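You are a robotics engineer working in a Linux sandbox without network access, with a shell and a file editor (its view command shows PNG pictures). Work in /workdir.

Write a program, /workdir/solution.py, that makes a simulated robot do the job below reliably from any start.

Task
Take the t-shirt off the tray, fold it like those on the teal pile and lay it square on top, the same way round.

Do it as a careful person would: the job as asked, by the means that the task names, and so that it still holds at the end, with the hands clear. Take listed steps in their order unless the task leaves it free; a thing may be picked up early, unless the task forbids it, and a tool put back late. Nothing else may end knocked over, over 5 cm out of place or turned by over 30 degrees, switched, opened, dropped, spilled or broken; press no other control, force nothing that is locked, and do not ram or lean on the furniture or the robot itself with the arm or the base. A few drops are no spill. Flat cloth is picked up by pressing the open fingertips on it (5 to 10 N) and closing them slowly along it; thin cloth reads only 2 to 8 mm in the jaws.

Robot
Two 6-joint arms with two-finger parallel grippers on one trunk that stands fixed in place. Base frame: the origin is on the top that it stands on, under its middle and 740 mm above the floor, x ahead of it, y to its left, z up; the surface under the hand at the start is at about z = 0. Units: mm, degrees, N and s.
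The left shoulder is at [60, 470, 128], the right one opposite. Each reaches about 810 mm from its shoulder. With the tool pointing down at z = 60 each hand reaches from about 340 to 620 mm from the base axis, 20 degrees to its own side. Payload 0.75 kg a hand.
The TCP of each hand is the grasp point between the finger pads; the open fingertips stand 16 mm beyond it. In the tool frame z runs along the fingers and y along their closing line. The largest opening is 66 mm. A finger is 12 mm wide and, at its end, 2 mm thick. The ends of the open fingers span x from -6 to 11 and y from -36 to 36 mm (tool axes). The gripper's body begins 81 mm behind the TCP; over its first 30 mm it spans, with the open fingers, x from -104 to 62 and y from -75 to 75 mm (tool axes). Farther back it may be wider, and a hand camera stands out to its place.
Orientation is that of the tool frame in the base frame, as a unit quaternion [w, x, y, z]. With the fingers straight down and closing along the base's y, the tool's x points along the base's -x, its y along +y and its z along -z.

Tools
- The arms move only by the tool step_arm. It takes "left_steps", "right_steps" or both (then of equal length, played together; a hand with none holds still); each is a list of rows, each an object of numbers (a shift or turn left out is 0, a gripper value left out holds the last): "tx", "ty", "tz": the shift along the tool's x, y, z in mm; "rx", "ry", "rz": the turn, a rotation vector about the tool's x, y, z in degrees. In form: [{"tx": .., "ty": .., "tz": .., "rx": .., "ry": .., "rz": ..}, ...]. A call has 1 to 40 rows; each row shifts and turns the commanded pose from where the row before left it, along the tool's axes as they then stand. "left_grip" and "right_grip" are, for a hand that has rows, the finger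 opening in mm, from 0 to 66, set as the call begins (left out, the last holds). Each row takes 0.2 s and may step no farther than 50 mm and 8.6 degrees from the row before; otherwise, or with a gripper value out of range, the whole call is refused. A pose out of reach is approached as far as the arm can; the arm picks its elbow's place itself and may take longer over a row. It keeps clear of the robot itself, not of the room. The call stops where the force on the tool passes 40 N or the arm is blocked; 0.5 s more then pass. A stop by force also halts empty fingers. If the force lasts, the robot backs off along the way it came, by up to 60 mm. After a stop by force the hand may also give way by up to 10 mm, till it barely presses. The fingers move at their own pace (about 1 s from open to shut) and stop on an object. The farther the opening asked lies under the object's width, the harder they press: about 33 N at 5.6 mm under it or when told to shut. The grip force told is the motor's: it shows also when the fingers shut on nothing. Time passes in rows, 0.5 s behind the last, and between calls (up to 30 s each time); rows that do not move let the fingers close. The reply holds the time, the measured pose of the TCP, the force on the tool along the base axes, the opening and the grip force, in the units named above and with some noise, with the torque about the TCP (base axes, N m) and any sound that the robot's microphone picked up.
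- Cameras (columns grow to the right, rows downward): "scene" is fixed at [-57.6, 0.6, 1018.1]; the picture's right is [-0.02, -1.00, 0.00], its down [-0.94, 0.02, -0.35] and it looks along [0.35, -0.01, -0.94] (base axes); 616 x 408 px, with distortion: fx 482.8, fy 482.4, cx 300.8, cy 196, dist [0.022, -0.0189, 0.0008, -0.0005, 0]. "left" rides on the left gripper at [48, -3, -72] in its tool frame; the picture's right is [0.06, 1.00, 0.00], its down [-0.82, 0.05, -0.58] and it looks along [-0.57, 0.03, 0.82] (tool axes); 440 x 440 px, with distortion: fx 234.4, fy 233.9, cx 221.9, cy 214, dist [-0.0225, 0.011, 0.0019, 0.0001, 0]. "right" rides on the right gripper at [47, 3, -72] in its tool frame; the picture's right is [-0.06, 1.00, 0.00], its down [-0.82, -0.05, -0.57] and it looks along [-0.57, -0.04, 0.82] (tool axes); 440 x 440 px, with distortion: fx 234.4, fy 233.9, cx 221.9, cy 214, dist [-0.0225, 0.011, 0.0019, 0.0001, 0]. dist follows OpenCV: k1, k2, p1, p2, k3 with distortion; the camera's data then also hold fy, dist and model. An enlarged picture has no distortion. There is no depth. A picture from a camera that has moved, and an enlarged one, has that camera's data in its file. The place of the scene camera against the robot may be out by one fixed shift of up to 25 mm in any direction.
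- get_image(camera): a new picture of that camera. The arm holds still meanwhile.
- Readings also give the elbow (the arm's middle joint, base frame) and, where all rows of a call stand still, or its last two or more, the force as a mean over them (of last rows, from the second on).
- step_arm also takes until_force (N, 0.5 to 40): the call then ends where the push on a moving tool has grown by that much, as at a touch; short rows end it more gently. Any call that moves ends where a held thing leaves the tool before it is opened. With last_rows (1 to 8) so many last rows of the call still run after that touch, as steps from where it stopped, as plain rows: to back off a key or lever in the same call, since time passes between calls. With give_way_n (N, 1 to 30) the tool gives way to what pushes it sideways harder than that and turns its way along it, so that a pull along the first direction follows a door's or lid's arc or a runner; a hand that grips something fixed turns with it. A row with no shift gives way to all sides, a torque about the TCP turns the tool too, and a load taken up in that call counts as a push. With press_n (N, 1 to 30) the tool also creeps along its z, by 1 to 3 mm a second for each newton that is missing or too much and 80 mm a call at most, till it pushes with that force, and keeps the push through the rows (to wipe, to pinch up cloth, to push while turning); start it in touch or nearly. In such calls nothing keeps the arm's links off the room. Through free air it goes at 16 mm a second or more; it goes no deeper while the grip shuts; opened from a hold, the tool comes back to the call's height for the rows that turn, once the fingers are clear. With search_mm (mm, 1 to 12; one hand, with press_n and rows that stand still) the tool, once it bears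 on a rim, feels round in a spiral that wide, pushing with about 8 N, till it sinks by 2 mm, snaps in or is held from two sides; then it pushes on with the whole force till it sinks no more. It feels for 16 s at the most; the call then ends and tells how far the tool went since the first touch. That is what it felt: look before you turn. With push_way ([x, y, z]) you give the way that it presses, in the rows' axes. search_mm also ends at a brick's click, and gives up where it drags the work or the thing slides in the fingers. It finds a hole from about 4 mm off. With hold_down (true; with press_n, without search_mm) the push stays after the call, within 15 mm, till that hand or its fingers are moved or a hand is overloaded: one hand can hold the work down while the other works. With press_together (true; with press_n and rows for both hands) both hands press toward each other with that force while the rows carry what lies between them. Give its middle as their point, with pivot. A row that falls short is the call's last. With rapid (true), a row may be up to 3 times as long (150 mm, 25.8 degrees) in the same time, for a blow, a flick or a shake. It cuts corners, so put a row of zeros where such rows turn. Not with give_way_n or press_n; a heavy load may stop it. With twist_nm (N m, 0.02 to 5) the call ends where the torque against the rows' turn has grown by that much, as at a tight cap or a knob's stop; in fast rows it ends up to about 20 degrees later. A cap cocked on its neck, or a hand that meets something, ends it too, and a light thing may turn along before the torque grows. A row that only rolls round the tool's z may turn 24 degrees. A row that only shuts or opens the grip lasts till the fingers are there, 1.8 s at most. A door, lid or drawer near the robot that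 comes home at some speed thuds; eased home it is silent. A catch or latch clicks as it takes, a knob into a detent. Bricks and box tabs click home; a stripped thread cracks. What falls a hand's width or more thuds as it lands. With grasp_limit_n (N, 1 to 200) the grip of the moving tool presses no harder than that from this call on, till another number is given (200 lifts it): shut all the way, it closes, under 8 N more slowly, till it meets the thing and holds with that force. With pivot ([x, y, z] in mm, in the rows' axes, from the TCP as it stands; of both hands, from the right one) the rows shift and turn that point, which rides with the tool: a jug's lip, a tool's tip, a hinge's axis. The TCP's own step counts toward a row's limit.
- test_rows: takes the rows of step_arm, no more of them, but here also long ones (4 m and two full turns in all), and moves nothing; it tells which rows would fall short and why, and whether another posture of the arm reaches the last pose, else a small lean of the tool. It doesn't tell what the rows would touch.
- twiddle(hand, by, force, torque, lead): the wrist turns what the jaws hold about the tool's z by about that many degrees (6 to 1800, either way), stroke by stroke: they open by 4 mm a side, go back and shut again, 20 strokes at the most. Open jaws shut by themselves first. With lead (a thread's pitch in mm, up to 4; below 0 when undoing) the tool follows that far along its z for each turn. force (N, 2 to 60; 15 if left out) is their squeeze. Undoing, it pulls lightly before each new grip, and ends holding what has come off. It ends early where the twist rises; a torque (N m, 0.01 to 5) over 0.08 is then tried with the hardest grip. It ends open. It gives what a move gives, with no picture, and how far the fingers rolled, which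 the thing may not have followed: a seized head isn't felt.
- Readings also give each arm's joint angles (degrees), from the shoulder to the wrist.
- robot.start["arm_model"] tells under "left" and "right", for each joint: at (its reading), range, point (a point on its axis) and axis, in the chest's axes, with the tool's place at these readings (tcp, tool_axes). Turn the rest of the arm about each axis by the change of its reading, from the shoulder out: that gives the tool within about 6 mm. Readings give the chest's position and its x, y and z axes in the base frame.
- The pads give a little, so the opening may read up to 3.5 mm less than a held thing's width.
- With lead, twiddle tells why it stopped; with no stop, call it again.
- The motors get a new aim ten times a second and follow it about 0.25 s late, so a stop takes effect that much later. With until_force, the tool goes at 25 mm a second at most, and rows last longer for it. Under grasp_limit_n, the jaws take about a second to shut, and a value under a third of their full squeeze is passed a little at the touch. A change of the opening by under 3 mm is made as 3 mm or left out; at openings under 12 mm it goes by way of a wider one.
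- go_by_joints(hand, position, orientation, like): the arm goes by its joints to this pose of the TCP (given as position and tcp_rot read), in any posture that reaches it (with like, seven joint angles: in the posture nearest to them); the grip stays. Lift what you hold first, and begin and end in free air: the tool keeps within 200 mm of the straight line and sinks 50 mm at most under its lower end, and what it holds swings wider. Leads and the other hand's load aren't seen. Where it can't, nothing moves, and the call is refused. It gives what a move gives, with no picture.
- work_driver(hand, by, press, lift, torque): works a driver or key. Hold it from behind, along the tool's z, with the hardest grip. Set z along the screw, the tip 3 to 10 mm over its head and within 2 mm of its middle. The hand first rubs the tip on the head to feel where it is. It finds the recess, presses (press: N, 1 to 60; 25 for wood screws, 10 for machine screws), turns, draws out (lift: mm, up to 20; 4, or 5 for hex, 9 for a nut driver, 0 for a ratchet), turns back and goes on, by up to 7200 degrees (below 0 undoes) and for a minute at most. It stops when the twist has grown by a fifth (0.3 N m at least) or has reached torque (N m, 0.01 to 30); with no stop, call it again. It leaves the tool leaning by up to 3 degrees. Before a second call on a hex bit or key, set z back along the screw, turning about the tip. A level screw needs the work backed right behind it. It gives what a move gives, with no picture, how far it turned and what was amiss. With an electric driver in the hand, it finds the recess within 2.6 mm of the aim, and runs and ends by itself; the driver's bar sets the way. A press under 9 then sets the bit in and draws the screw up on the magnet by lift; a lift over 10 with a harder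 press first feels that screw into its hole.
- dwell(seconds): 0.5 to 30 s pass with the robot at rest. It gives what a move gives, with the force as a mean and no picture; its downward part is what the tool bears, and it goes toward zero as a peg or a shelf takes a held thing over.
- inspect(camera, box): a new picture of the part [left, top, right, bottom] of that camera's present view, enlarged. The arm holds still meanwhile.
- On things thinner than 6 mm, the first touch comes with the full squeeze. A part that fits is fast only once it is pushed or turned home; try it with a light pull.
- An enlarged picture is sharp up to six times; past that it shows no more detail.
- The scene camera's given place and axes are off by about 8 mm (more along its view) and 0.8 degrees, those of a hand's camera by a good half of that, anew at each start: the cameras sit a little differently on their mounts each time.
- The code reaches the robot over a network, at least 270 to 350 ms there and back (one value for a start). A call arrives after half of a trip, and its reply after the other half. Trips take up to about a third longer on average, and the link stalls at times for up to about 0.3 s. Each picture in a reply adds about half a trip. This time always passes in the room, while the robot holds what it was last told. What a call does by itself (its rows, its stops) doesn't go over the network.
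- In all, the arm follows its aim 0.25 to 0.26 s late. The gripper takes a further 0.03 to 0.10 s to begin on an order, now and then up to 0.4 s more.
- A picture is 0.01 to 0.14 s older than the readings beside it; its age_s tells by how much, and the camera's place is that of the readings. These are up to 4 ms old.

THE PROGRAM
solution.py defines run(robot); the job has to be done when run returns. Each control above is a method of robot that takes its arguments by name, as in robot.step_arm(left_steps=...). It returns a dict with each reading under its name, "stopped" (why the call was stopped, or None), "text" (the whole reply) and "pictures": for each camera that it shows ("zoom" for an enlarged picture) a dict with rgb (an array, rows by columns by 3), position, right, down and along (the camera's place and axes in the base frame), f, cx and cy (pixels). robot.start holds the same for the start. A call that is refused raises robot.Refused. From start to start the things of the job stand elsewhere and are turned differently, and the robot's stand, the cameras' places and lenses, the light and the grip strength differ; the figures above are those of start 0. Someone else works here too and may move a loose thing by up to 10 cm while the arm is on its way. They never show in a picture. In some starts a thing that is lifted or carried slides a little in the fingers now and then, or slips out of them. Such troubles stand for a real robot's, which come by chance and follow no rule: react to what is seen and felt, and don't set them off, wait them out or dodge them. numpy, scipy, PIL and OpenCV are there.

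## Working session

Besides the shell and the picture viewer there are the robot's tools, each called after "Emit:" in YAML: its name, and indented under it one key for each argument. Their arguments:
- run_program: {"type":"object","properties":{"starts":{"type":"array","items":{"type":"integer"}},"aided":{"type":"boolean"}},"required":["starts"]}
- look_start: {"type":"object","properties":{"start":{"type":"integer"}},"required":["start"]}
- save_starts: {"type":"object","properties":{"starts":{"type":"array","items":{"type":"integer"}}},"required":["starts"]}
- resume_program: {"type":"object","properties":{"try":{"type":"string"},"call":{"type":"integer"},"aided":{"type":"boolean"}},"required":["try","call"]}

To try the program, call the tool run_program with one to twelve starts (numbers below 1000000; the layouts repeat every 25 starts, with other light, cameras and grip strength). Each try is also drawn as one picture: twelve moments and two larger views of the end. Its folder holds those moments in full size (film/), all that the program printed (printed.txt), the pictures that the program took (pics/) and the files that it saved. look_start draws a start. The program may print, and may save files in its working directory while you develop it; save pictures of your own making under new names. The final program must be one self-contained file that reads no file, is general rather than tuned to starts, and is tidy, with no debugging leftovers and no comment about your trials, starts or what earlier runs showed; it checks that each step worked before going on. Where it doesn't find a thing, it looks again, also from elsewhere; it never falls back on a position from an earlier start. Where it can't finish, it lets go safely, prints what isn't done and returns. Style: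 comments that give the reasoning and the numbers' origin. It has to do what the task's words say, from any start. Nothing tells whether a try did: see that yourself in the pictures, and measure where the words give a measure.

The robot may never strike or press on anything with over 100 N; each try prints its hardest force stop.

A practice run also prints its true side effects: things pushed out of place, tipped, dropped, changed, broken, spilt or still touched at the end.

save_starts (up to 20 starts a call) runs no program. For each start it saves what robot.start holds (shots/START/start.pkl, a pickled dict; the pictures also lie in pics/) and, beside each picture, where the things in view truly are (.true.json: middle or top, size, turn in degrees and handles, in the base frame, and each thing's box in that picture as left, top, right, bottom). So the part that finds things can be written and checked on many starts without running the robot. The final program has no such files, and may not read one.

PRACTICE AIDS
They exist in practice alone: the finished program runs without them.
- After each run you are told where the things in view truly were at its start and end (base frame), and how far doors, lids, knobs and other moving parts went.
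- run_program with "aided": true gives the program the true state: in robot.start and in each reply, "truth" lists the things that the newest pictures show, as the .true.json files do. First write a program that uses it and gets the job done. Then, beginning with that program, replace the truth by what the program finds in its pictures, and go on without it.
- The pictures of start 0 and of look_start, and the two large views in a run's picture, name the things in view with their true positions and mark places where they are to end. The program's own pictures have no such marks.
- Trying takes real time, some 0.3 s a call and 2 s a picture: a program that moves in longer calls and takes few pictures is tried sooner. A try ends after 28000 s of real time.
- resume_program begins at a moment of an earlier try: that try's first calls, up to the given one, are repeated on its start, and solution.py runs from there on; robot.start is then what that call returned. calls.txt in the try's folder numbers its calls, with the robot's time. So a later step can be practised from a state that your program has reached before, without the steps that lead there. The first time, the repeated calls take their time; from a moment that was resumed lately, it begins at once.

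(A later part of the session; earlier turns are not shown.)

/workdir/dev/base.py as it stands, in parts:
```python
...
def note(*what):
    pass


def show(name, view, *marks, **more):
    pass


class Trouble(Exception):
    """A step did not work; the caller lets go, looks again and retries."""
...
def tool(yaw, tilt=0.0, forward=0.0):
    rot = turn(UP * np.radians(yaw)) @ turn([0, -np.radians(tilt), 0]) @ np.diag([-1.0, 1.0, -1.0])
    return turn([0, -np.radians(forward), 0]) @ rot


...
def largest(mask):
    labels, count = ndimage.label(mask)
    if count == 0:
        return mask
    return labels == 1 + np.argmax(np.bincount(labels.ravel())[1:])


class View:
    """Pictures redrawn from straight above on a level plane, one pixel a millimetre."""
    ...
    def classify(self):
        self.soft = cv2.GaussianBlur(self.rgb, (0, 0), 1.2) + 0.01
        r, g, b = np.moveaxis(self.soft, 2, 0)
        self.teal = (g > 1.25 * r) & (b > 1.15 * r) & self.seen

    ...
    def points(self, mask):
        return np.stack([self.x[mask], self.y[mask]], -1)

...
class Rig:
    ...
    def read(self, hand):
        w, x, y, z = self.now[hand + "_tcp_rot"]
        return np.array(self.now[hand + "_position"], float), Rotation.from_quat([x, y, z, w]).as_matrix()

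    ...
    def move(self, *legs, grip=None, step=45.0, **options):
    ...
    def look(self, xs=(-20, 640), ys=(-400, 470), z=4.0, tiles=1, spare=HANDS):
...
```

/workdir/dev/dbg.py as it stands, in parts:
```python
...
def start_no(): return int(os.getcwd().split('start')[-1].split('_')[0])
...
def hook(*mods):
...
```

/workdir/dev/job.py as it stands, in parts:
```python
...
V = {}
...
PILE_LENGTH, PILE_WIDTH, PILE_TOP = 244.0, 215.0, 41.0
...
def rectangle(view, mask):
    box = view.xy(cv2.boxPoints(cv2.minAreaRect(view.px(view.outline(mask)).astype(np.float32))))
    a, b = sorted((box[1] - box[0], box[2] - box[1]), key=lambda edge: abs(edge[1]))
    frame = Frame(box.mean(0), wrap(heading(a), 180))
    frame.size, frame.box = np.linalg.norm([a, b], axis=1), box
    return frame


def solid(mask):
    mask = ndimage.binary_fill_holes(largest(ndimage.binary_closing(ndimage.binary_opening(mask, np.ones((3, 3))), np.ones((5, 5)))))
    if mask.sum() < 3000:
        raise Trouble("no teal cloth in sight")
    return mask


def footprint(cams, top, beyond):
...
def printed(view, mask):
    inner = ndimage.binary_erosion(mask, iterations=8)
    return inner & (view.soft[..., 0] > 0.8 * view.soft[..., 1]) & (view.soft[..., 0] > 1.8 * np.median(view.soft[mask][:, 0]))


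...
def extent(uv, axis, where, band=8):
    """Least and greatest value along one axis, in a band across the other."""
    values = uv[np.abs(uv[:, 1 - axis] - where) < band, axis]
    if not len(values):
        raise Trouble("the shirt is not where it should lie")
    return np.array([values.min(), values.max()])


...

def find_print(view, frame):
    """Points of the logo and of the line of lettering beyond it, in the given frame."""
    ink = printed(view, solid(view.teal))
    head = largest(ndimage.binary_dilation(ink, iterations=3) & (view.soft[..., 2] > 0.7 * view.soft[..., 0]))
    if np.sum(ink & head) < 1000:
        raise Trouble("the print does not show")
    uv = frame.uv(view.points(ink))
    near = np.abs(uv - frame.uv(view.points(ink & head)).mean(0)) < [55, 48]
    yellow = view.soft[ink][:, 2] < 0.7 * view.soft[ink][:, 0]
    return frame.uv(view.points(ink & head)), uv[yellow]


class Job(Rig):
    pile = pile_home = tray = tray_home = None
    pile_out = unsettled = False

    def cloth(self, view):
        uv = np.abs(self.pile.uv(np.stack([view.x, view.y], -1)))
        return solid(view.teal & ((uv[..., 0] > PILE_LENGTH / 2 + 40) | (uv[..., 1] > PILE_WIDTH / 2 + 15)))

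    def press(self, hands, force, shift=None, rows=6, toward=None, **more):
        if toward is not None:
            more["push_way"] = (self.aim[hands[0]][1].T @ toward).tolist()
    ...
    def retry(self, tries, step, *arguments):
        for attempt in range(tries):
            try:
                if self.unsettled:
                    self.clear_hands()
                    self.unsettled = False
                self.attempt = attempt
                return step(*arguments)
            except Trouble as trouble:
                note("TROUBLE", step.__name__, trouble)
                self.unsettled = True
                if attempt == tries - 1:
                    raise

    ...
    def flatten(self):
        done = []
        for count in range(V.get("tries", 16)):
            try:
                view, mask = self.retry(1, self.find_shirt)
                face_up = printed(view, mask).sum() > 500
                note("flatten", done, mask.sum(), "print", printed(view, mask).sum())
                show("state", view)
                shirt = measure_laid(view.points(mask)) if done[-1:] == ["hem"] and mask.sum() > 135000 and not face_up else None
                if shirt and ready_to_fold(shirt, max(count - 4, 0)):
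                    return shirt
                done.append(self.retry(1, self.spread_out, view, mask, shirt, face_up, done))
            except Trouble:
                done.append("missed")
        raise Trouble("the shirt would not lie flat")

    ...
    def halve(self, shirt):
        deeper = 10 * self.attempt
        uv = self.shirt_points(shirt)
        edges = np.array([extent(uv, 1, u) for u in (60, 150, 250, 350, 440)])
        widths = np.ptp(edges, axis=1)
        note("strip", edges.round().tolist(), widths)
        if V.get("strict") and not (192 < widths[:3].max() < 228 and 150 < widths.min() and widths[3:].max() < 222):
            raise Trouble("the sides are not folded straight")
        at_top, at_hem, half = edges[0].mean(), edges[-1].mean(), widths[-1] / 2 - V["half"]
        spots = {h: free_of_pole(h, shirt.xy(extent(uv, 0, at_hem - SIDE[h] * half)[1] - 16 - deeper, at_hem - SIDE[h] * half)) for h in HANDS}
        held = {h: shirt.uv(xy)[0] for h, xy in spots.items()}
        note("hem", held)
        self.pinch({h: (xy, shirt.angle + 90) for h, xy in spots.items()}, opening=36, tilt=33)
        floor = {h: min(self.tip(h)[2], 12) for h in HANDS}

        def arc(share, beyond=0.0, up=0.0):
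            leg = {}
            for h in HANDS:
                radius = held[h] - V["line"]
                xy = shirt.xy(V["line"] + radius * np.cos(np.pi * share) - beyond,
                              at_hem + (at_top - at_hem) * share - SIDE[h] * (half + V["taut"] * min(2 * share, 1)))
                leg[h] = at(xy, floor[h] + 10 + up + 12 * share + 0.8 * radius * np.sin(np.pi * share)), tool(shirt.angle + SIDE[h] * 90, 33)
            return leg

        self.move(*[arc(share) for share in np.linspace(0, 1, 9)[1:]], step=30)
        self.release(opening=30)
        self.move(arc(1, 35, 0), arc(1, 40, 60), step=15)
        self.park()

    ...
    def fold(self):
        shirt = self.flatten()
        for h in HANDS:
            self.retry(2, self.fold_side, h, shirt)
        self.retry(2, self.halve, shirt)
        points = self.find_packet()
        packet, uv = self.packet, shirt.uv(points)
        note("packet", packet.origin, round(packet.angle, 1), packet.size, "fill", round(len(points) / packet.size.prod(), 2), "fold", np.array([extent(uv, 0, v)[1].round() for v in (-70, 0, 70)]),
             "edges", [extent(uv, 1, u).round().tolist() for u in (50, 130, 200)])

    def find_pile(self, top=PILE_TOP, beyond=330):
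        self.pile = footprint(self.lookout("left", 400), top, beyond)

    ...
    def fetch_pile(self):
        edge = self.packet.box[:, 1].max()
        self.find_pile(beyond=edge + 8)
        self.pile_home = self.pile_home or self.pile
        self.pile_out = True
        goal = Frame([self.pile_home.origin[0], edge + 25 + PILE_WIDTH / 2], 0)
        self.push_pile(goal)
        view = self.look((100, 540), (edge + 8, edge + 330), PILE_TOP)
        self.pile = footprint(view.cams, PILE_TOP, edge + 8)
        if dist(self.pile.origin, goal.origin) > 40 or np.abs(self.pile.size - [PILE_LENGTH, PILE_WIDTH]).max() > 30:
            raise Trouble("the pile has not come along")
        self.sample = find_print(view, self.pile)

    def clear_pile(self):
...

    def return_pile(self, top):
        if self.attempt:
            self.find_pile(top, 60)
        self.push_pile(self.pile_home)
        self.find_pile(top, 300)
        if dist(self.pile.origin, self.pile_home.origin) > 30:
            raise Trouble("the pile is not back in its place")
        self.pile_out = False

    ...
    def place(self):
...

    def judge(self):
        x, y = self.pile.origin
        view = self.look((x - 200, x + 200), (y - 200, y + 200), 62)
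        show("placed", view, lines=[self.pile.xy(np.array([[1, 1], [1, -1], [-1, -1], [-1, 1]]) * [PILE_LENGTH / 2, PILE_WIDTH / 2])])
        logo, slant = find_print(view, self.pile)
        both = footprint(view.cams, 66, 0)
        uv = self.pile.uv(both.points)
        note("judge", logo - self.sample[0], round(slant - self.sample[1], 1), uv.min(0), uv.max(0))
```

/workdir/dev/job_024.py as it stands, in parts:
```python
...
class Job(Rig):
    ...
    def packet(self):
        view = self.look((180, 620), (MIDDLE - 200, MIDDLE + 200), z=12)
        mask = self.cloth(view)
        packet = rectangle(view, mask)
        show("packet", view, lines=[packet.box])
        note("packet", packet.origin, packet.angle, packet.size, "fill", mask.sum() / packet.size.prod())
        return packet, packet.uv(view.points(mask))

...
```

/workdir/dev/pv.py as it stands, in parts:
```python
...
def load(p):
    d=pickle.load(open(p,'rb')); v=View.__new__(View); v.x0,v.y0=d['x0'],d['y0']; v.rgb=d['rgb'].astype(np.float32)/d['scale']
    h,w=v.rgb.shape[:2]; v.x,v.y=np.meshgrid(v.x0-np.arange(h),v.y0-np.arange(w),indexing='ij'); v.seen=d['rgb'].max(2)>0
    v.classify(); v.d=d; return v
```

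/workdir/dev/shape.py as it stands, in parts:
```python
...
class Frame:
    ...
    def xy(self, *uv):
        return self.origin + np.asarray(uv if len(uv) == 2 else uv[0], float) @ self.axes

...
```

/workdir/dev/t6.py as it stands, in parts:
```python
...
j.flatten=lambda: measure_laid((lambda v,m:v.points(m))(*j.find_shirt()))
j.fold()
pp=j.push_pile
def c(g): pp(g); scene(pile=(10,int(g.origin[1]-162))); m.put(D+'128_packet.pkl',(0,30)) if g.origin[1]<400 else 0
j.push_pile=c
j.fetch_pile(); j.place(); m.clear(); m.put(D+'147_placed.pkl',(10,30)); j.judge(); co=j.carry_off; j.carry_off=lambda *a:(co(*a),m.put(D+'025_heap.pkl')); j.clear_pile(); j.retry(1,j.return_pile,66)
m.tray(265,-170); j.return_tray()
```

View /workdir/runs/030_start10/film.png

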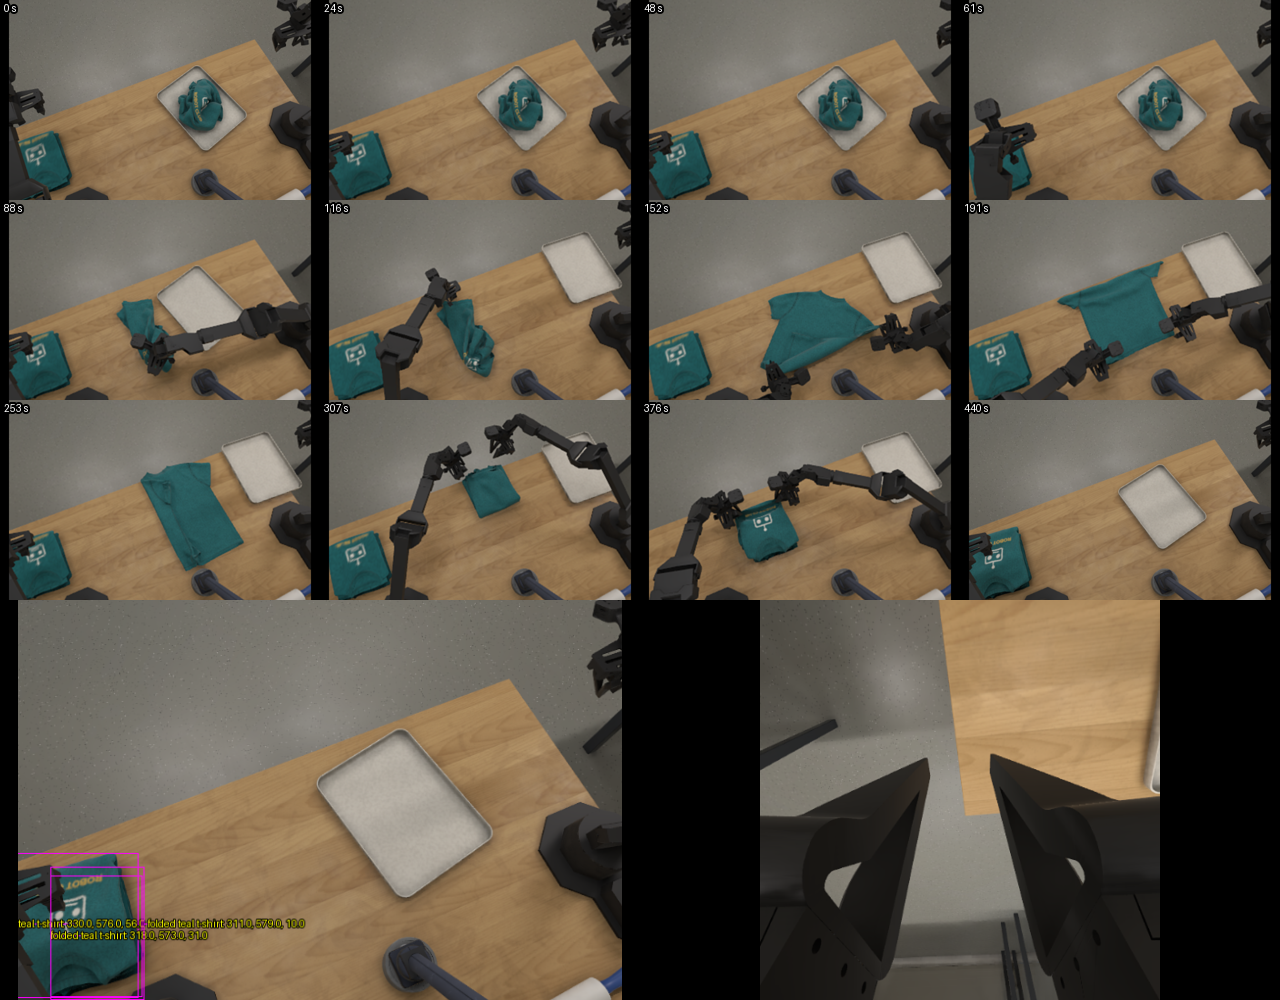

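```bash
cd /workdir/dev; python3 - <<'E'
s=open('job.py').read()
a=s.index('def find_print'); b=s.index('class Job(Rig)')
s=s[:a]+'''def find_print(view, frame):
    """Middle of the logo in the given frame, the slant of the lettering beyond it, and the distance between the two."""
    ink = printed(view, solid(view.teal))
    yellow = view.soft[..., 2] < 0.7 * view.soft[..., 0]
    logo = frame.uv(view.points(ink & largest(ndimage.binary_dilation(ink, iterations=3) & ~yellow)))
    letters = frame.uv(view.points(ink & yellow))
    if len(logo) < 1000 or len(letters) < 200:
        raise Trouble("the print does not show")
    slant = -np.degrees(np.arctan(np.polyfit(letters[:, 1], letters[:, 0], 1)[0]))
    return logo.mean(0), slant, letters[:, 0].mean() - logo[:, 0].mean()


'''+s[b:]
s=s.replace('''        self.sample = find_print(view, self.pile)
''','''        note("sample", find_print(view, self.pile))
''')
s=s.replace('''        if V.get("strict") and not''','''        if self.strict and not''')
s=s.replace("pile_out = unsettled = False","pile_out = unsettled = stacked = False")
s=s.replace('''"edges", [extent(uv, 1, u).round().tolist() for u in (50, 130, 200)])
''','''"edges", [extent(uv, 1, u).round().tolist() for u in (50, 130, 200)])
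        if self.strict and (len(points) < 0.865 * packet.size.prod() or np.abs(packet.size - [PILE_LENGTH, PILE_WIDTH]).max() > 20):
            raise Trouble("the folded shirt is not square")
''')
a=s.index('    def judge(self)')
s=s[:a]+'''    def judge(self):
        x, y = self.pile.origin
        view = self.look((x - 200, x + 200), (y - 200, y + 200), 62)
        show("placed", view, lines=[self.pile.xy(np.array([[1, 1], [1, -1], [-1, -1], [-1, 1]]) * [PILE_LENGTH / 2, PILE_WIDTH / 2])])
        logo, slant, spacing = find_print(view, self.pile)
        collar = logo - 133 * way(slant)
        uv = self.pile.uv(footprint(view.cams, 66, 0).points)
        overhang = np.abs(uv).max(0) - [PILE_LENGTH / 2, PILE_WIDTH / 2]
        note("judge", "collar", collar, "slant", round(slant, 1), "spacing", round(spacing, 1), uv.min(0), uv.max(0))
        if overhang.max() > 15 or abs(collar[0] + 106) > 18 or abs(collar[1]) > 22 or abs(slant) > 9 or spacing < 51:
            raise Trouble("the shirt does not lie square on the pile")

    def fold_and_stack(self):
        self.strict = self.attempt < V["rounds"] - 1
        if self.pile_out:
            self.stacked = False
            self.retry(2, self.clear_pile)
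            self.retry(3, self.return_pile)
        self.fold()
        self.retry(3, self.fetch_pile)
        self.place()
        self.stacked = True
        self.judge()

    def work(self):
        self.retry(2, self.calibrate)
        self.retry(2, self.find_pile)
        self.retry(5, self.unload_tray)
        try:
            self.retry(3, self.clear_tray)
            self.retry(V["rounds"], self.fold_and_stack)
        finally:
            if self.pile_out:
                self.retry(3, self.return_pile)
            if self.tray_home:
                self.retry(3, self.return_tray)
            self.move({h: ([200, SIDE[h] * 330, 330], tool(0)) for h in HANDS})
'''
s=s.replace('''    def return_pile(self, top):
''','''    def return_pile(self):
        top = PILE_TOP + 25 * self.stacked
''')
s=s.replace("except Trouble as trouble:\n                note(\"TROUBLE\"","except (Trouble, ValueError) as trouble:\n                note(\"TROUBLE\"")
s=s.replace("            except Trouble:\n                done.append","            except (Trouble, ValueError):\n                done.append")
open('job.py','w').write(s)
t=open('t6.py').read()
t=t.replace("j.retry(1,j.return_pile,66)","j.retry(1,j.return_pile)").replace("j.fold()\n","j.strict=False; j.fold()\n").replace("j.judge();","j.retry(1,lambda:None);\ntry: j.judge()\nexcept Trouble as e: print(e)\n").replace("\n co=j.carry_off","\nco=j.carry_off")
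open('t6.py','w').write(t)
E
time python3 t6.py 21 2>&1 | tail -20; grep -v '^\[[0-9]* [0-9]*s [0-9]*r\]    ' /tmp/mock_start21/log.txt | tail -30 | cut -c1-250
```

```text
sleeves
shaken
hem
sleeves
hem
sleeves
Traceback (most recent call last):
  File "/workdir/dev/t6.py", line 32, in <module>
    j.fetch_pile(); j.place(); m.clear(); m.put(D+'147_placed.pkl',(10,30)); j.retry(1,lambda:None);
    ~~~~~~~~~~~~^^
  File "/workdir/dev/job.py", line 514, in fetch_pile
    note("sample", find_print(view, self.pile))
                   ~~~~~~~~~~^^^^^^^^^^^^^^^^^
  File "/workdir/dev/job.py", line 106, in find_print
    raise Trouble("the print does not show")
base.Trouble: the print does not show
[60 38s 12r] diag right sleeves
[79 55s 14r] corner 1.5 2.3
[79 55s 14r] grip? 0.53 0.86 True
[79 55s 14r] diag right diagonal
[86 61s 15r] corner 1.5 2.3
[86 61s 15r] grip? 0.53 0.86 True
[86 61s 15r] diag right diagonal
[93 67s 16r] corner 1.5 2.3
[93 67s 17r] grip? 0.53 0.86 True
[93 67s 17r] diag right diagonal
[110 82s 18r] corner 2.2 0.1
[110 82s 19r] grip? 0.59 0.79 True
[110 82s 19r] diag right hem
[131 101s 21r] grip? 0.38 0.81 False
[131 101s 21r] diag left sleeves
[141 109s 22r] hem fit 0.92 -175
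[151 117s 24r] laid [561.8 -47.5] -179.8 [491.2 487.8 480.4] 351 224 0
[160 124s 24r] laid [561.8 -47.5] -179.8 [491.2 487.8 480.4] 351 224 0
[161 124s 25r] side left {'left': array([ 95.7, 211.4]), 'right': array([465.2, 168.6])}
[166 128s 25r] excess [92. 83. 74. 74. 75. 76. 77. 76. 78.] [50. 40.]
[171 132s 26r] side right {'right': array([ 98.9, 220. ]), 'left': array([454.4, 165.5])}
[176 136s 26r] excess [183. 166. 148. 149. 150. 151. 153. 153. 156.] [50. 40.]
[181 140s 27r] strip [[-70.0, 115.0], [-86.0, 102.0], [-106.0, 94.0], [-119.0, 82.0], [-117.0, 58.0]] [185.1 188.1 200.1 201.1 175.1]
[181 140s 27r] hem {'left': np.float64(469.3784768000675), 'right': np.float64(471.949730546304)}
[189 147s 27r] packet [413.4 -50.9] -2.8 [248.4 207.9] fill 0.87 fold [265. 272. 274.] edges [[-69.0, 111.0], [-84.0, 107.0], [-100.0, 104.0]]
[192 148s 30r] aligned [ 1.2 -0.2  0.1] 0.69 119672
[194 149s 32r] aligned [1.1 0.2 0.3] 0.6 153083
[196 150s 35r] aligned [0.8 0.3 0.6] 0.64 139892
[197 151s 35r] footprint [309.1 585.9] 0.7 [219.1 202.1]
[203 156s 36r] footprint [309.7 187.7] 1.1 [223.8 204.7]
real	0m36.949s
user	0m35.548s
sys	0m1.338s
```

```bash
cd /workdir; python3 - <<'E'
import json,glob,collections
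c=collections.Counter()
for f in glob.glob('shots/*/pics/000_*.true.json'):
    for t in json.load(open(f))['things']:
        if 'folded' in t['name'] and t['centre'][2]>20: c[(tuple(t['centre']),t['yaw'],tuple(t['size']))]+=1
for k,v in c.most_common(30): print(k,v)
import sys; sys.path.insert(0,'dev')
import pickle,numpy as np
from job import *
for s in (2,10,11,5,9,82):
  for f in sorted(glob.glob(f'runs/030_start{s}/dbg/*footprint.pkl'))+glob.glob(f'runs/030_start{s}/dbg/*placed.pkl'):
    d=pickle.load(open(f,'rb')); v=View.__new__(View); v.rgb=d['rgb'].astype('f'); v.x0,v.y0=d['x0'],d['y0']; H,W=v.rgb.shape[:2]
    v.x,v.y=np.meshgrid(v.x0-np.arange(H),v.y0-np.arange(W),indexing='ij'); v.seen=v.rgb.max(2)>0; v.classify()
    try: print(f,find_print(v,rectangle(v,solid(v.teal))))
    except Trouble as e: print(f,e)
E
```

```text
((321.0, 583.0, 31.0), 91.0, (215.0, 244.0, 21.0)) 264
runs/030_start2/dbg/034_footprint.pkl the print does not show
runs/030_start2/dbg/134_footprint.pkl the print does not show
runs/030_start2/dbg/141_footprint.pkl (array([47.54219772, -1.16728632]), np.float64(0.24817941624916742), np.float64(57.87220383750698))
runs/030_start2/dbg/152_footprint.pkl (array([44.54616681, 13.24467734]), np.float64(-3.9377253801278664), np.float64(55.55091584425491))
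runs/030_start2/dbg/165_footprint.pkl (array([43.41061121, 17.38184867]), np.float64(-3.532535285492591), np.float64(52.4196909667168))
runs/030_start2/dbg/152_placed.pkl (array([44.16492841, 13.19491695]), np.float64(-3.885210217629063), np.float64(55.11382647269305))
runs/030_start10/dbg/034_footprint.pkl the print does not show
runs/030_start10/dbg/121_footprint.pkl the print does not show
runs/030_start10/dbg/128_footprint.pkl (array([45.74797297, -2.83141892]), np.float64(0.018568445404565807), np.float64(58.149431229746426))
runs/030_start10/dbg/139_footprint.pkl (array([28.65958474, -6.31406104]), np.float64(-4.888389166036379), np.float64(55.2728942791762))
runs/030_start10/dbg/152_footprint.pkl (array([29.66927984,  8.18200607]), np.float64(-3.768879170577727), np.float64(52.542779281602364))
runs/030_start10/dbg/139_placed.pkl (array([28.43104234, -5.96210993]), np.float64(-4.837071298056754), np.float64(54.803745779212896))
runs/030_start11/dbg/034_footprint.pkl the print does not show
runs/030_start11/dbg/118_footprint.pkl (array([47.56975677,  2.63377696]), np.float64(-3.7316586376767975), np.float64(54.95854511763228))
runs/030_start11/dbg/125_footprint.pkl (array([43.20003865, -3.21124855]), np.float64(-1.0660776153209484), np.float64(57.691547105705276))
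runs/030_start11/dbg/137_footprint.pkl (array([ 8.9185251, 14.2972362]), np.float64(1.8466063332969822), np.float64(57.00659657237173))
runs/030_start11/dbg/150_footprint.pkl (array([15.0250872 , 25.19825206]), np.float64(1.9013860148442152), np.float64(53.005680483046646))
runs/030_start11/dbg/137_placed.pkl (array([ 9.13515166, 14.01843576]), np.float64(1.8329014917408037), np.float64(56.379268333219784))
runs/030_start5/dbg/034_footprint.pkl the print does not show
runs/030_start5/dbg/124_footprint.pkl the print does not show
runs/030_start5/dbg/131_footprint.pkl (array([45.7663092 , -3.41510277]), np.float64(-2.4868611036934034), np.float64(57.86589168161591))
runs/030_start5/dbg/143_footprint.pkl (array([53.25158773,  4.89004343]), np.float64(3.5230543925243176), np.float64(48.044846600423))
runs/030_start5/dbg/156_footprint.pkl (array([52.64325025,  7.14450093]), np.float64(4.283098092601249), np.float64(44.967954652806576))
runs/030_start5/dbg/143_placed.pkl (array([53.18103423,  4.70242535]), np.float64(3.5923161350746047), np.float64(47.54442802880915))
runs/030_start9/dbg/034_footprint.pkl the print does not show
runs/030_start9/dbg/138_footprint.pkl the print does not show
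runs/030_start9/dbg/145_footprint.pkl (array([43.15778495, -3.73928871]), np.float64(-1.6394297732945569), np.float64(58.105467546068375))
runs/030_start9/dbg/164_footprint.pkl (array([33.18705036, 24.66232014]), np.float64(-12.990539497637027), np.float64(52.02933294786118))
runs/030_start9/dbg/178_footprint.pkl (array([38.4804206, 34.4054313]), np.float64(-10.42120715956044), np.float64(48.545908436659815))
runs/030_start9/dbg/164_placed.pkl (array([33.41116785, 25.19486167]), np.float64(-13.069397948423964), np.float64(51.66089083746347))
runs/030_start82/dbg/034_footprint.pkl the print does not show
runs/030_start82/dbg/159_footprint.pkl the print does not show
runs/030_start82/dbg/174_footprint.pkl (array([43.22912381, -0.4242081 ]), np.float64(-2.808878387902274), np.float64(59.43457527821906))
runs/030_start82/dbg/194_footprint.pkl (array([25.15350318, 16.78407643]), np.float64(-3.9463330539423125), np.float64(52.8262016123346))
runs/030_start82/dbg/207_footprint.pkl the print does not show
runs/030_start82/dbg/194_placed.pkl (array([24.88466413, 17.65209125]), np.float64(-2.8073606363712527), np.float64(52.75269850555022))
```

```bash
cd /workdir/dev; python3 - <<'E'
s=open('job.py').read()
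s=s.replace('''        note("sample", find_print(view, self.pile))
''','')
open('job.py','w').write(s)
E
python3 t6.py 21 2>&1 | tail -20; grep -v '^\[[0-9]* [0-9]*s [0-9]*r\]    ' /tmp/mock_start21/log.txt | tail -22 | cut -c1-250
cat > ../solution.py <<'E'
import os,sys,traceback,json,glob; sys.path.insert(0,'/workdir/dev')
import base,shape,job,dbg
from job import *
dbg.hook(base,shape,job)
def run(robot):
    try: go(robot)
    except Exception: dbg.note(traceback.format_exc()[-700:])
def go(robot):
    k=dbg.start_no()%12
    V.update(wanted=(103,98),half=[16,24][k%2],taut=5,line=258,held=24,tries=8,rounds=5,**{'from':[-30,-20][k//2%2]})
    j=Job(robot); dbg.note(V)
    judge,stack,fold,fetch=j.judge,j.fold_and_stack,j.fold,j.fetch_pile
    def judged():
        try: judge()
        finally:
            dbg.note('TS',[t for t in j.truth if t['name']=='teal t-shirt'],[(t['centre'],t['yaw']) for t in j.truth if 'folded' in t['name']]); dbg.note('CK placed',j.n)
        dbg.note('GOOD')
        if j.now['clock']<560: raise Trouble('forced')
    def fold_and_stack():
        if j.now['clock']>700: return
        dbg.note('ROUND',j.attempt); stack()
    j.judge,j.fold_and_stack=judged,fold_and_stack
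    j.work(); dbg.note('END')
E
cp job.py job_031.py
```

```text
sleeves
shaken
hem
sleeves
hem
sleeves
the shirt does not lie square on the pile
[160 124s 25r] laid [561.8 -47.5] -179.8 [491.2 487.8 480.4] 351 224 0
[161 124s 25r] side left {'left': array([ 95.7, 211.4]), 'right': array([465.2, 168.6])}
[166 128s 25r] excess [92. 83. 74. 74. 75. 76. 77. 76. 78.] [50. 40.]
[171 132s 26r] side right {'right': array([ 98.9, 220. ]), 'left': array([454.4, 165.5])}
[176 136s 26r] excess [183. 166. 148. 149. 150. 151. 153. 153. 156.] [50. 40.]
[181 140s 27r] strip [[-70.0, 115.0], [-86.0, 102.0], [-106.0, 94.0], [-119.0, 82.0], [-117.0, 58.0]] [185.1 188.1 200.1 201.1 175.1]
[181 140s 27r] hem {'left': np.float64(469.3784768000675), 'right': np.float64(471.949730546304)}
[189 147s 28r] packet [413.4 -50.9] -2.8 [248.4 207.9] fill 0.87 fold [265. 272. 274.] edges [[-69.0, 111.0], [-84.0, 107.0], [-100.0, 104.0]]
[192 148s 30r] aligned [ 1.2 -0.2  0.1] 0.69 119672
[194 149s 33r] aligned [1.1 0.2 0.3] 0.6 153083
[196 150s 35r] aligned [0.8 0.3 0.6] 0.64 139892
[197 151s 36r] footprint [309.1 585.9] 0.7 [219.1 202.1]
[203 156s 36r] footprint [309.7 187.7] 1.1 [223.8 204.7]
[214 165s 37r] footprint [294.2 171.7] 2.8 [244.4 204. ]
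[214 165s 37r] judge collar [-144.9   -3.8] slant -0.3 spacing 53.2 [-139.9 -118.2] [105.7  89.6]
[215 165s 37r] clear 0 0
[222 171s 38r] clear 35223 0
[230 177s 40r] aligned [ 1.3 -0.2  0.1] 0.71 119672
[232 178s 42r] aligned [1.1 0.1 0.3] 0.61 153083
[234 179s 45r] aligned [0.8 0.3 0.6] 0.66 139892
[235 180s 45r] footprint [308.5 588.8] 0.5 [218.1 202.4]
[241 185s 45r] tray [ 264.  -169.5] 0.0 [330. 259.]
```

Emit:
run_program:
  starts: [112,113,114,115,116,117,118,119,120,121,122,123]
  aided: true

```text
start 112: the program ran to its end; ended at 756 s after 251 calls; force stops 0; side effects: none; picture: runs/031_start112/film.png
truly, at the start (base frame, mm): teal t-shirt middle [299.0, -127.0, 32.0], its own corners (two of the hem, then the upper outer ends) [[411.0, -143.0, 6.0], [282.0, -69.0, 5.0], [289.0, -87.0, 24.0], [358.0, -194.0, 5.0]], the middle of its top edge [228.0, -129.0, 9.0], 21% lying open; folded teal t-shirt middle [321.0, 583.0, 31.0], turned 91.0 degrees; folded teal t-shirt middle [313.0, 578.0, 10.0], turned 89.0 degrees; laundry tray middle [297.0, -128.0, 11.0], turned 108.0 degrees
truly, at the end (base frame, mm): teal t-shirt middle [372.0, 80.0, 16.0], its own corners (two of the hem, then the upper outer ends) [[138.0, -35.0, 6.0], [186.0, 202.0, 2.0], [507.0, 256.0, 8.0], [450.0, 29.0, 26.0]], the middle of its top edge [413.0, 50.0, 5.0], 41% lying open; laundry tray middle [296.0, -134.0, 11.0], turned 106.0 degrees; folded teal t-shirt middle [321.0, 583.0, 31.0], turned 91.0 degrees; folded teal t-shirt middle [313.0, 578.0, 10.0], turned 89.0 degrees

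start 113: the program ran to its end; ended at 782 s after 278 calls; force stops 1, the hardest at 47 N; side effects: none; picture: runs/031_start113/film.png
truly, at the start (base frame, mm): teal t-shirt middle [297.0, -231.0, 32.0], its own corners (two of the hem, then the upper outer ends) [[406.0, -260.0, 6.0], [286.0, -172.0, 5.0], [291.0, -190.0, 24.0], [348.0, -304.0, 5.0]], the middle of its top edge [226.0, -225.0, 9.0], 21% lying open; folded teal t-shirt middle [321.0, 583.0, 31.0], turned 91.0 degrees; folded teal t-shirt middle [313.0, 578.0, 10.0], turned 89.0 degrees; laundry tray middle [295.0, -232.0, 11.0], turned 102.0 degrees
truly, at the end (base frame, mm): teal t-shirt middle [306.0, -6.0, 10.0], its own corners (two of the hem, then the upper outer ends) [[109.0, -185.0, 2.0], [81.0, 129.0, 7.0], [452.0, 159.0, 6.0], [398.0, -55.0, 44.0]], the middle of its top edge [498.0, -40.0, 8.0], 59% lying open; laundry tray middle [303.0, -225.0, 11.0], turned 98.0 degrees; folded teal t-shirt middle [294.0, 580.0, 31.0], turned 90.0 degrees; folded teal t-shirt middle [284.0, 583.0, 10.0], turned 90.0 degrees

start 114: the program ran to its end; ended at 928 s after 324 calls; force stops 0; side effects: none; picture: runs/031_start114/film.png
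truly, at the start (base frame, mm): teal t-shirt middle [265.0, -196.0, 32.0], its own corners (two of the hem, then the upper outer ends) [[347.0, -274.0, 6.0], [285.0, -138.0, 5.0], [280.0, -157.0, 24.0], [275.0, -284.0, 5.0]], the middle of its top edge [206.0, -156.0, 9.0], 21% lying open; folded teal t-shirt middle [321.0, 583.0, 31.0], turned 91.0 degrees; folded teal t-shirt middle [313.0, 578.0, 10.0], turned 89.0 degrees; laundry tray middle [263.0, -195.0, 11.0], turned 73.0 degrees
truly, at the end (base frame, mm): teal t-shirt middle [350.0, 582.0, 53.0], its own corners (two of the hem, then the upper outer ends) [[285.0, 477.0, 32.0], [261.0, 681.0, 43.0], [293.0, 634.0, 58.0], [317.0, 574.0, 56.0]], the middle of its top edge [226.0, 588.0, 43.0], 31% lying open; laundry tray middle [259.0, -204.0, 11.0], turned 72.0 degrees; folded teal t-shirt middle [331.0, 581.0, 31.0], turned 86.0 degrees; folded teal t-shirt middle [323.0, 580.0, 10.0], turned 86.0 degrees

start 115: the program ran to its end; ended at 773 s after 265 calls; force stops 0; side effects: none; picture: runs/031_start115/film.png
truly, at the start (base frame, mm): teal t-shirt middle [272.0, -146.0, 32.0], its own corners (two of the hem, then the upper outer ends) [[367.0, -206.0, 6.0], [280.0, -86.0, 5.0], [279.0, -105.0, 24.0], [298.0, -231.0, 5.0]], the middle of its top edge [207.0, -118.0, 9.0], 21% lying open; folded teal t-shirt middle [321.0, 583.0, 31.0], turned 91.0 degrees; folded teal t-shirt middle [313.0, 578.0, 10.0], turned 89.0 degrees; laundry tray middle [270.0, -146.0, 11.0], turned 84.0 degrees
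truly, at the end (base frame, mm): teal t-shirt middle [316.0, 119.0, 20.0], its own corners (two of the hem, then the upper outer ends) [[339.0, 164.0, 2.0], [293.0, 133.0, 22.0], [151.0, 161.0, 7.0], [367.0, 105.0, 1.0]], the middle of its top edge [411.0, 74.0, 24.0], 23% lying open; laundry tray middle [265.0, -146.0, 11.0], turned 84.0 degrees; folded teal t-shirt middle [321.0, 583.0, 31.0], turned 91.0 degrees; folded teal t-shirt middle [313.0, 578.0, 10.0], turned 89.0 degrees

start 116: the program ran to its end; ended at 652 s after 222 calls; force stops 0; side effects: none; picture: runs/031_start116/film.png
truly, at the start (base frame, mm): teal t-shirt middle [292.0, -145.0, 32.0], its own corners (two of the hem, then the upper outer ends) [[373.0, -222.0, 6.0], [311.0, -87.0, 5.0], [306.0, -106.0, 24.0], [301.0, -233.0, 5.0]], the middle of its top edge [233.0, -105.0, 9.0], 21% lying open; folded teal t-shirt middle [321.0, 583.0, 31.0], turned 91.0 degrees; folded teal t-shirt middle [313.0, 578.0, 10.0], turned 89.0 degrees; laundry tray middle [289.0, -144.0, 11.0], turned 73.0 degrees
truly, at the end (base frame, mm): teal t-shirt middle [327.0, 571.0, 56.0], its own corners (two of the hem, then the upper outer ends) [[246.0, 477.0, 43.0], [222.0, 663.0, 44.0], [285.0, 610.0, 55.0], [258.0, 477.0, 62.0]], the middle of its top edge [208.0, 597.0, 43.0], 29% lying open; laundry tray middle [285.0, -156.0, 11.0], turned 71.0 degrees

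start 117: the program ran to its end; ended at 866 s after 299 calls; force stops 0; side effects: none; picture: runs/031_start117/film.png
truly, at the start (base frame, mm): teal t-shirt middle [287.0, -216.0, 32.0], its own corners (two of the hem, then the upper outer ends) [[397.0, -244.0, 6.0], [276.0, -156.0, 5.0], [281.0, -175.0, 24.0], [339.0, -288.0, 5.0]], the middle of its top edge [216.0, -210.0, 9.0], 21% lying open; folded teal t-shirt middle [321.0, 583.0, 31.0], turned 91.0 degrees; folded teal t-shirt middle [313.0, 578.0, 10.0], turned 89.0 degrees; laundry tray middle [285.0, -217.0, 11.0], turned 102.0 degrees
truly, at the end (base frame, mm): teal t-shirt middle [324.0, 578.0, 54.0], its own corners (two of the hem, then the upper outer ends) [[228.0, 479.0, 43.0], [230.0, 683.0, 25.0], [260.0, 622.0, 59.0], [289.0, 547.0, 68.0]], the middle of its top edge [204.0, 571.0, 43.0], 31% lying open; laundry tray middle [283.0, -225.0, 11.0], turned 103.0 degrees; folded teal t-shirt middle [312.0, 574.0, 31.0], turned 90.0 degrees; folded teal t-shirt middle [303.0, 575.0, 10.0], turned 89.0 degrees

start 118: the program ran to its end; ended at 952 s after 378 calls; force stops 0; side effects: none; picture: runs/031_start118/film.png
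truly, at the start (base frame, mm): teal t-shirt middle [297.0, -144.0, 32.0], its own corners (two of the hem, then the upper outer ends) [[401.0, -189.0, 6.0], [295.0, -84.0, 5.0], [297.0, -103.0, 24.0], [337.0, -224.0, 5.0]], the middle of its top edge [228.0, -128.0, 9.0], 21% lying open; folded teal t-shirt middle [321.0, 583.0, 31.0], turned 91.0 degrees; folded teal t-shirt middle [313.0, 578.0, 10.0], turned 89.0 degrees; laundry tray middle [295.0, -145.0, 11.0], turned 93.0 degrees
truly, at the end (base frame, mm): teal t-shirt middle [238.0, -105.0, 27.0], its own corners (two of the hem, then the upper outer ends) [[303.0, -133.0, 1.0], [312.0, -115.0, 2.0], [280.0, -61.0, 1.0], [148.0, -103.0, 31.0]], the middle of its top edge [195.0, -82.0, 7.0], 23% lying open; folded teal t-shirt middle [289.0, 575.0, 31.0], turned 94.0 degrees; folded teal t-shirt middle [276.0, 575.0, 10.0], turned 93.0 degrees; laundry tray middle [347.0, -487.0, 11.0], turned 93.0 degrees

start 119: the program ran to its end; ended at 783 s after 263 calls; force stops 0; side effects: none; picture: runs/031_start119/film.png
truly, at the start (base frame, mm): teal t-shirt middle [265.0, -167.0, 32.0], its own corners (two of the hem, then the upper outer ends) [[375.0, -193.0, 6.0], [252.0, -108.0, 5.0], [258.0, -127.0, 24.0], [318.0, -239.0, 5.0]], the middle of its top edge [194.0, -163.0, 9.0], 21% lying open; folded teal t-shirt middle [321.0, 583.0, 31.0], turned 91.0 degrees; folded teal t-shirt middle [313.0, 578.0, 10.0], turned 89.0 degrees; laundry tray middle [263.0, -168.0, 11.0], turned 104.0 degrees
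truly, at the end (base frame, mm): teal t-shirt middle [298.0, 27.0, 12.0], its own corners (two of the hem, then the upper outer ends) [[81.0, -122.0, 2.0], [94.0, 139.0, 6.0], [458.0, 119.0, 15.0], [414.0, -6.0, 30.0]], the middle of its top edge [492.0, -8.0, 9.0], 47% lying open; laundry tray middle [279.0, -168.0, 11.0], turned 96.0 degrees; folded teal t-shirt middle [321.0, 583.0, 31.0], turned 91.0 degrees; folded teal t-shirt middle [313.0, 578.0, 10.0], turned 89.0 degrees

start 120: the program ran to its end; ended at 764 s after 263 calls; force stops 0; side effects: none; picture: runs/031_start120/film.png
truly, at the start (base frame, mm): teal t-shirt middle [270.0, -181.0, 32.0], its own corners (two of the hem, then the upper outer ends) [[370.0, -234.0, 6.0], [273.0, -121.0, 5.0], [274.0, -140.0, 24.0], [304.0, -264.0, 5.0]], the middle of its top edge [203.0, -159.0, 9.0], 21% lying open; folded teal t-shirt middle [321.0, 583.0, 31.0], turned 91.0 degrees; folded teal t-shirt middle [313.0, 578.0, 10.0], turned 89.0 degrees; laundry tray middle [268.0, -182.0, 11.0], turned 89.0 degrees
truly, at the end (base frame, mm): teal t-shirt middle [335.0, 578.0, 54.0], its own corners (two of the hem, then the upper outer ends) [[234.0, 470.0, 22.0], [227.0, 663.0, 44.0], [302.0, 637.0, 61.0], [296.0, 550.0, 50.0]], the middle of its top edge [220.0, 593.0, 45.0], 29% lying open; laundry tray middle [264.0, -185.0, 11.0], turned 90.0 degrees; folded teal t-shirt middle [316.0, 576.0, 10.0], turned 90.0 degrees

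start 121: the program ran to its end; ended at 1007 s after 353 calls; force stops 0; side effects: none; picture: runs/031_start121/film.png
truly, at the start (base frame, mm): teal t-shirt middle [262.0, -160.0, 32.0], its own corners (two of the hem, then the upper outer ends) [[372.0, -182.0, 6.0], [247.0, -101.0, 5.0], [253.0, -119.0, 24.0], [316.0, -230.0, 5.0]], the middle of its top edge [190.0, -157.0, 9.0], 21% lying open; folded teal t-shirt middle [321.0, 583.0, 31.0], turned 91.0 degrees; folded teal t-shirt middle [313.0, 578.0, 10.0], turned 89.0 degrees; laundry tray middle [259.0, -161.0, 11.0], turned 105.0 degrees
truly, at the end (base frame, mm): teal t-shirt middle [320.0, 578.0, 52.0], its own corners (two of the hem, then the upper outer ends) [[238.0, 468.0, 8.0], [223.0, 690.0, 25.0], [254.0, 635.0, 47.0], [272.0, 580.0, 62.0]], the middle of its top edge [198.0, 576.0, 35.0], 31% lying open; laundry tray middle [270.0, -165.0, 11.0], turned 101.0 degrees

start 122: the program ran to its end; ended at 797 s after 276 calls; force stops 0; side effects: none; picture: runs/031_start122/film.png
truly, at the start (base frame, mm): teal t-shirt middle [306.0, -166.0, 32.0], its own corners (two of the hem, then the upper outer ends) [[411.0, -208.0, 6.0], [303.0, -106.0, 5.0], [306.0, -125.0, 24.0], [348.0, -245.0, 5.0]], the middle of its top edge [237.0, -151.0, 9.0], 21% lying open; folded teal t-shirt middle [321.0, 583.0, 31.0], turned 91.0 degrees; folded teal t-shirt middle [313.0, 578.0, 10.0], turned 89.0 degrees; laundry tray middle [304.0, -167.0, 11.0], turned 95.0 degrees
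truly, at the end (base frame, mm): teal t-shirt middle [375.0, 52.0, 13.0], its own corners (two of the hem, then the upper outer ends) [[134.0, -54.0, 20.0], [158.0, 184.0, 13.0], [499.0, 263.0, 5.0], [469.0, -56.0, 12.0]], the middle of its top edge [443.0, 40.0, 7.0], 51% lying open; laundry tray middle [303.0, -175.0, 11.0], turned 94.0 degrees; folded teal t-shirt middle [321.0, 583.0, 31.0], turned 91.0 degrees; folded teal t-shirt middle [313.0, 578.0, 10.0], turned 89.0 degrees

start 123: the program ran to its end; ended at 763 s after 260 calls; force stops 0; side effects: none; picture: runs/031_start123/film.png
truly, at the start (base frame, mm): teal t-shirt middle [279.0, -197.0, 32.0], its own corners (two of the hem, then the upper outer ends) [[384.0, -238.0, 6.0], [276.0, -136.0, 5.0], [278.0, -155.0, 24.0], [321.0, -275.0, 5.0]], the middle of its top edge [209.0, -182.0, 9.0], 21% lying open; folded teal t-shirt middle [321.0, 583.0, 31.0], turned 91.0 degrees; folded teal t-shirt middle [313.0, 578.0, 10.0], turned 89.0 degrees; laundry tray middle [277.0, -197.0, 11.0], turned 95.0 degrees
truly, at the end (base frame, mm): teal t-shirt middle [414.0, 52.0, 7.0], its own corners (two of the hem, then the upper outer ends) [[203.0, -81.0, 21.0], [180.0, 201.0, 9.0], [514.0, 258.0, 12.0], [516.0, -148.0, -40.0]], the middle of its top edge [435.0, 38.0, 2.0], 60% lying open; laundry tray middle [281.0, -202.0, 11.0], turned 93.0 degrees; folded teal t-shirt middle [321.0, 583.0, 31.0], turned 91.0 degrees; folded teal t-shirt middle [313.0, 578.0, 10.0], turned 89.0 degrees
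```

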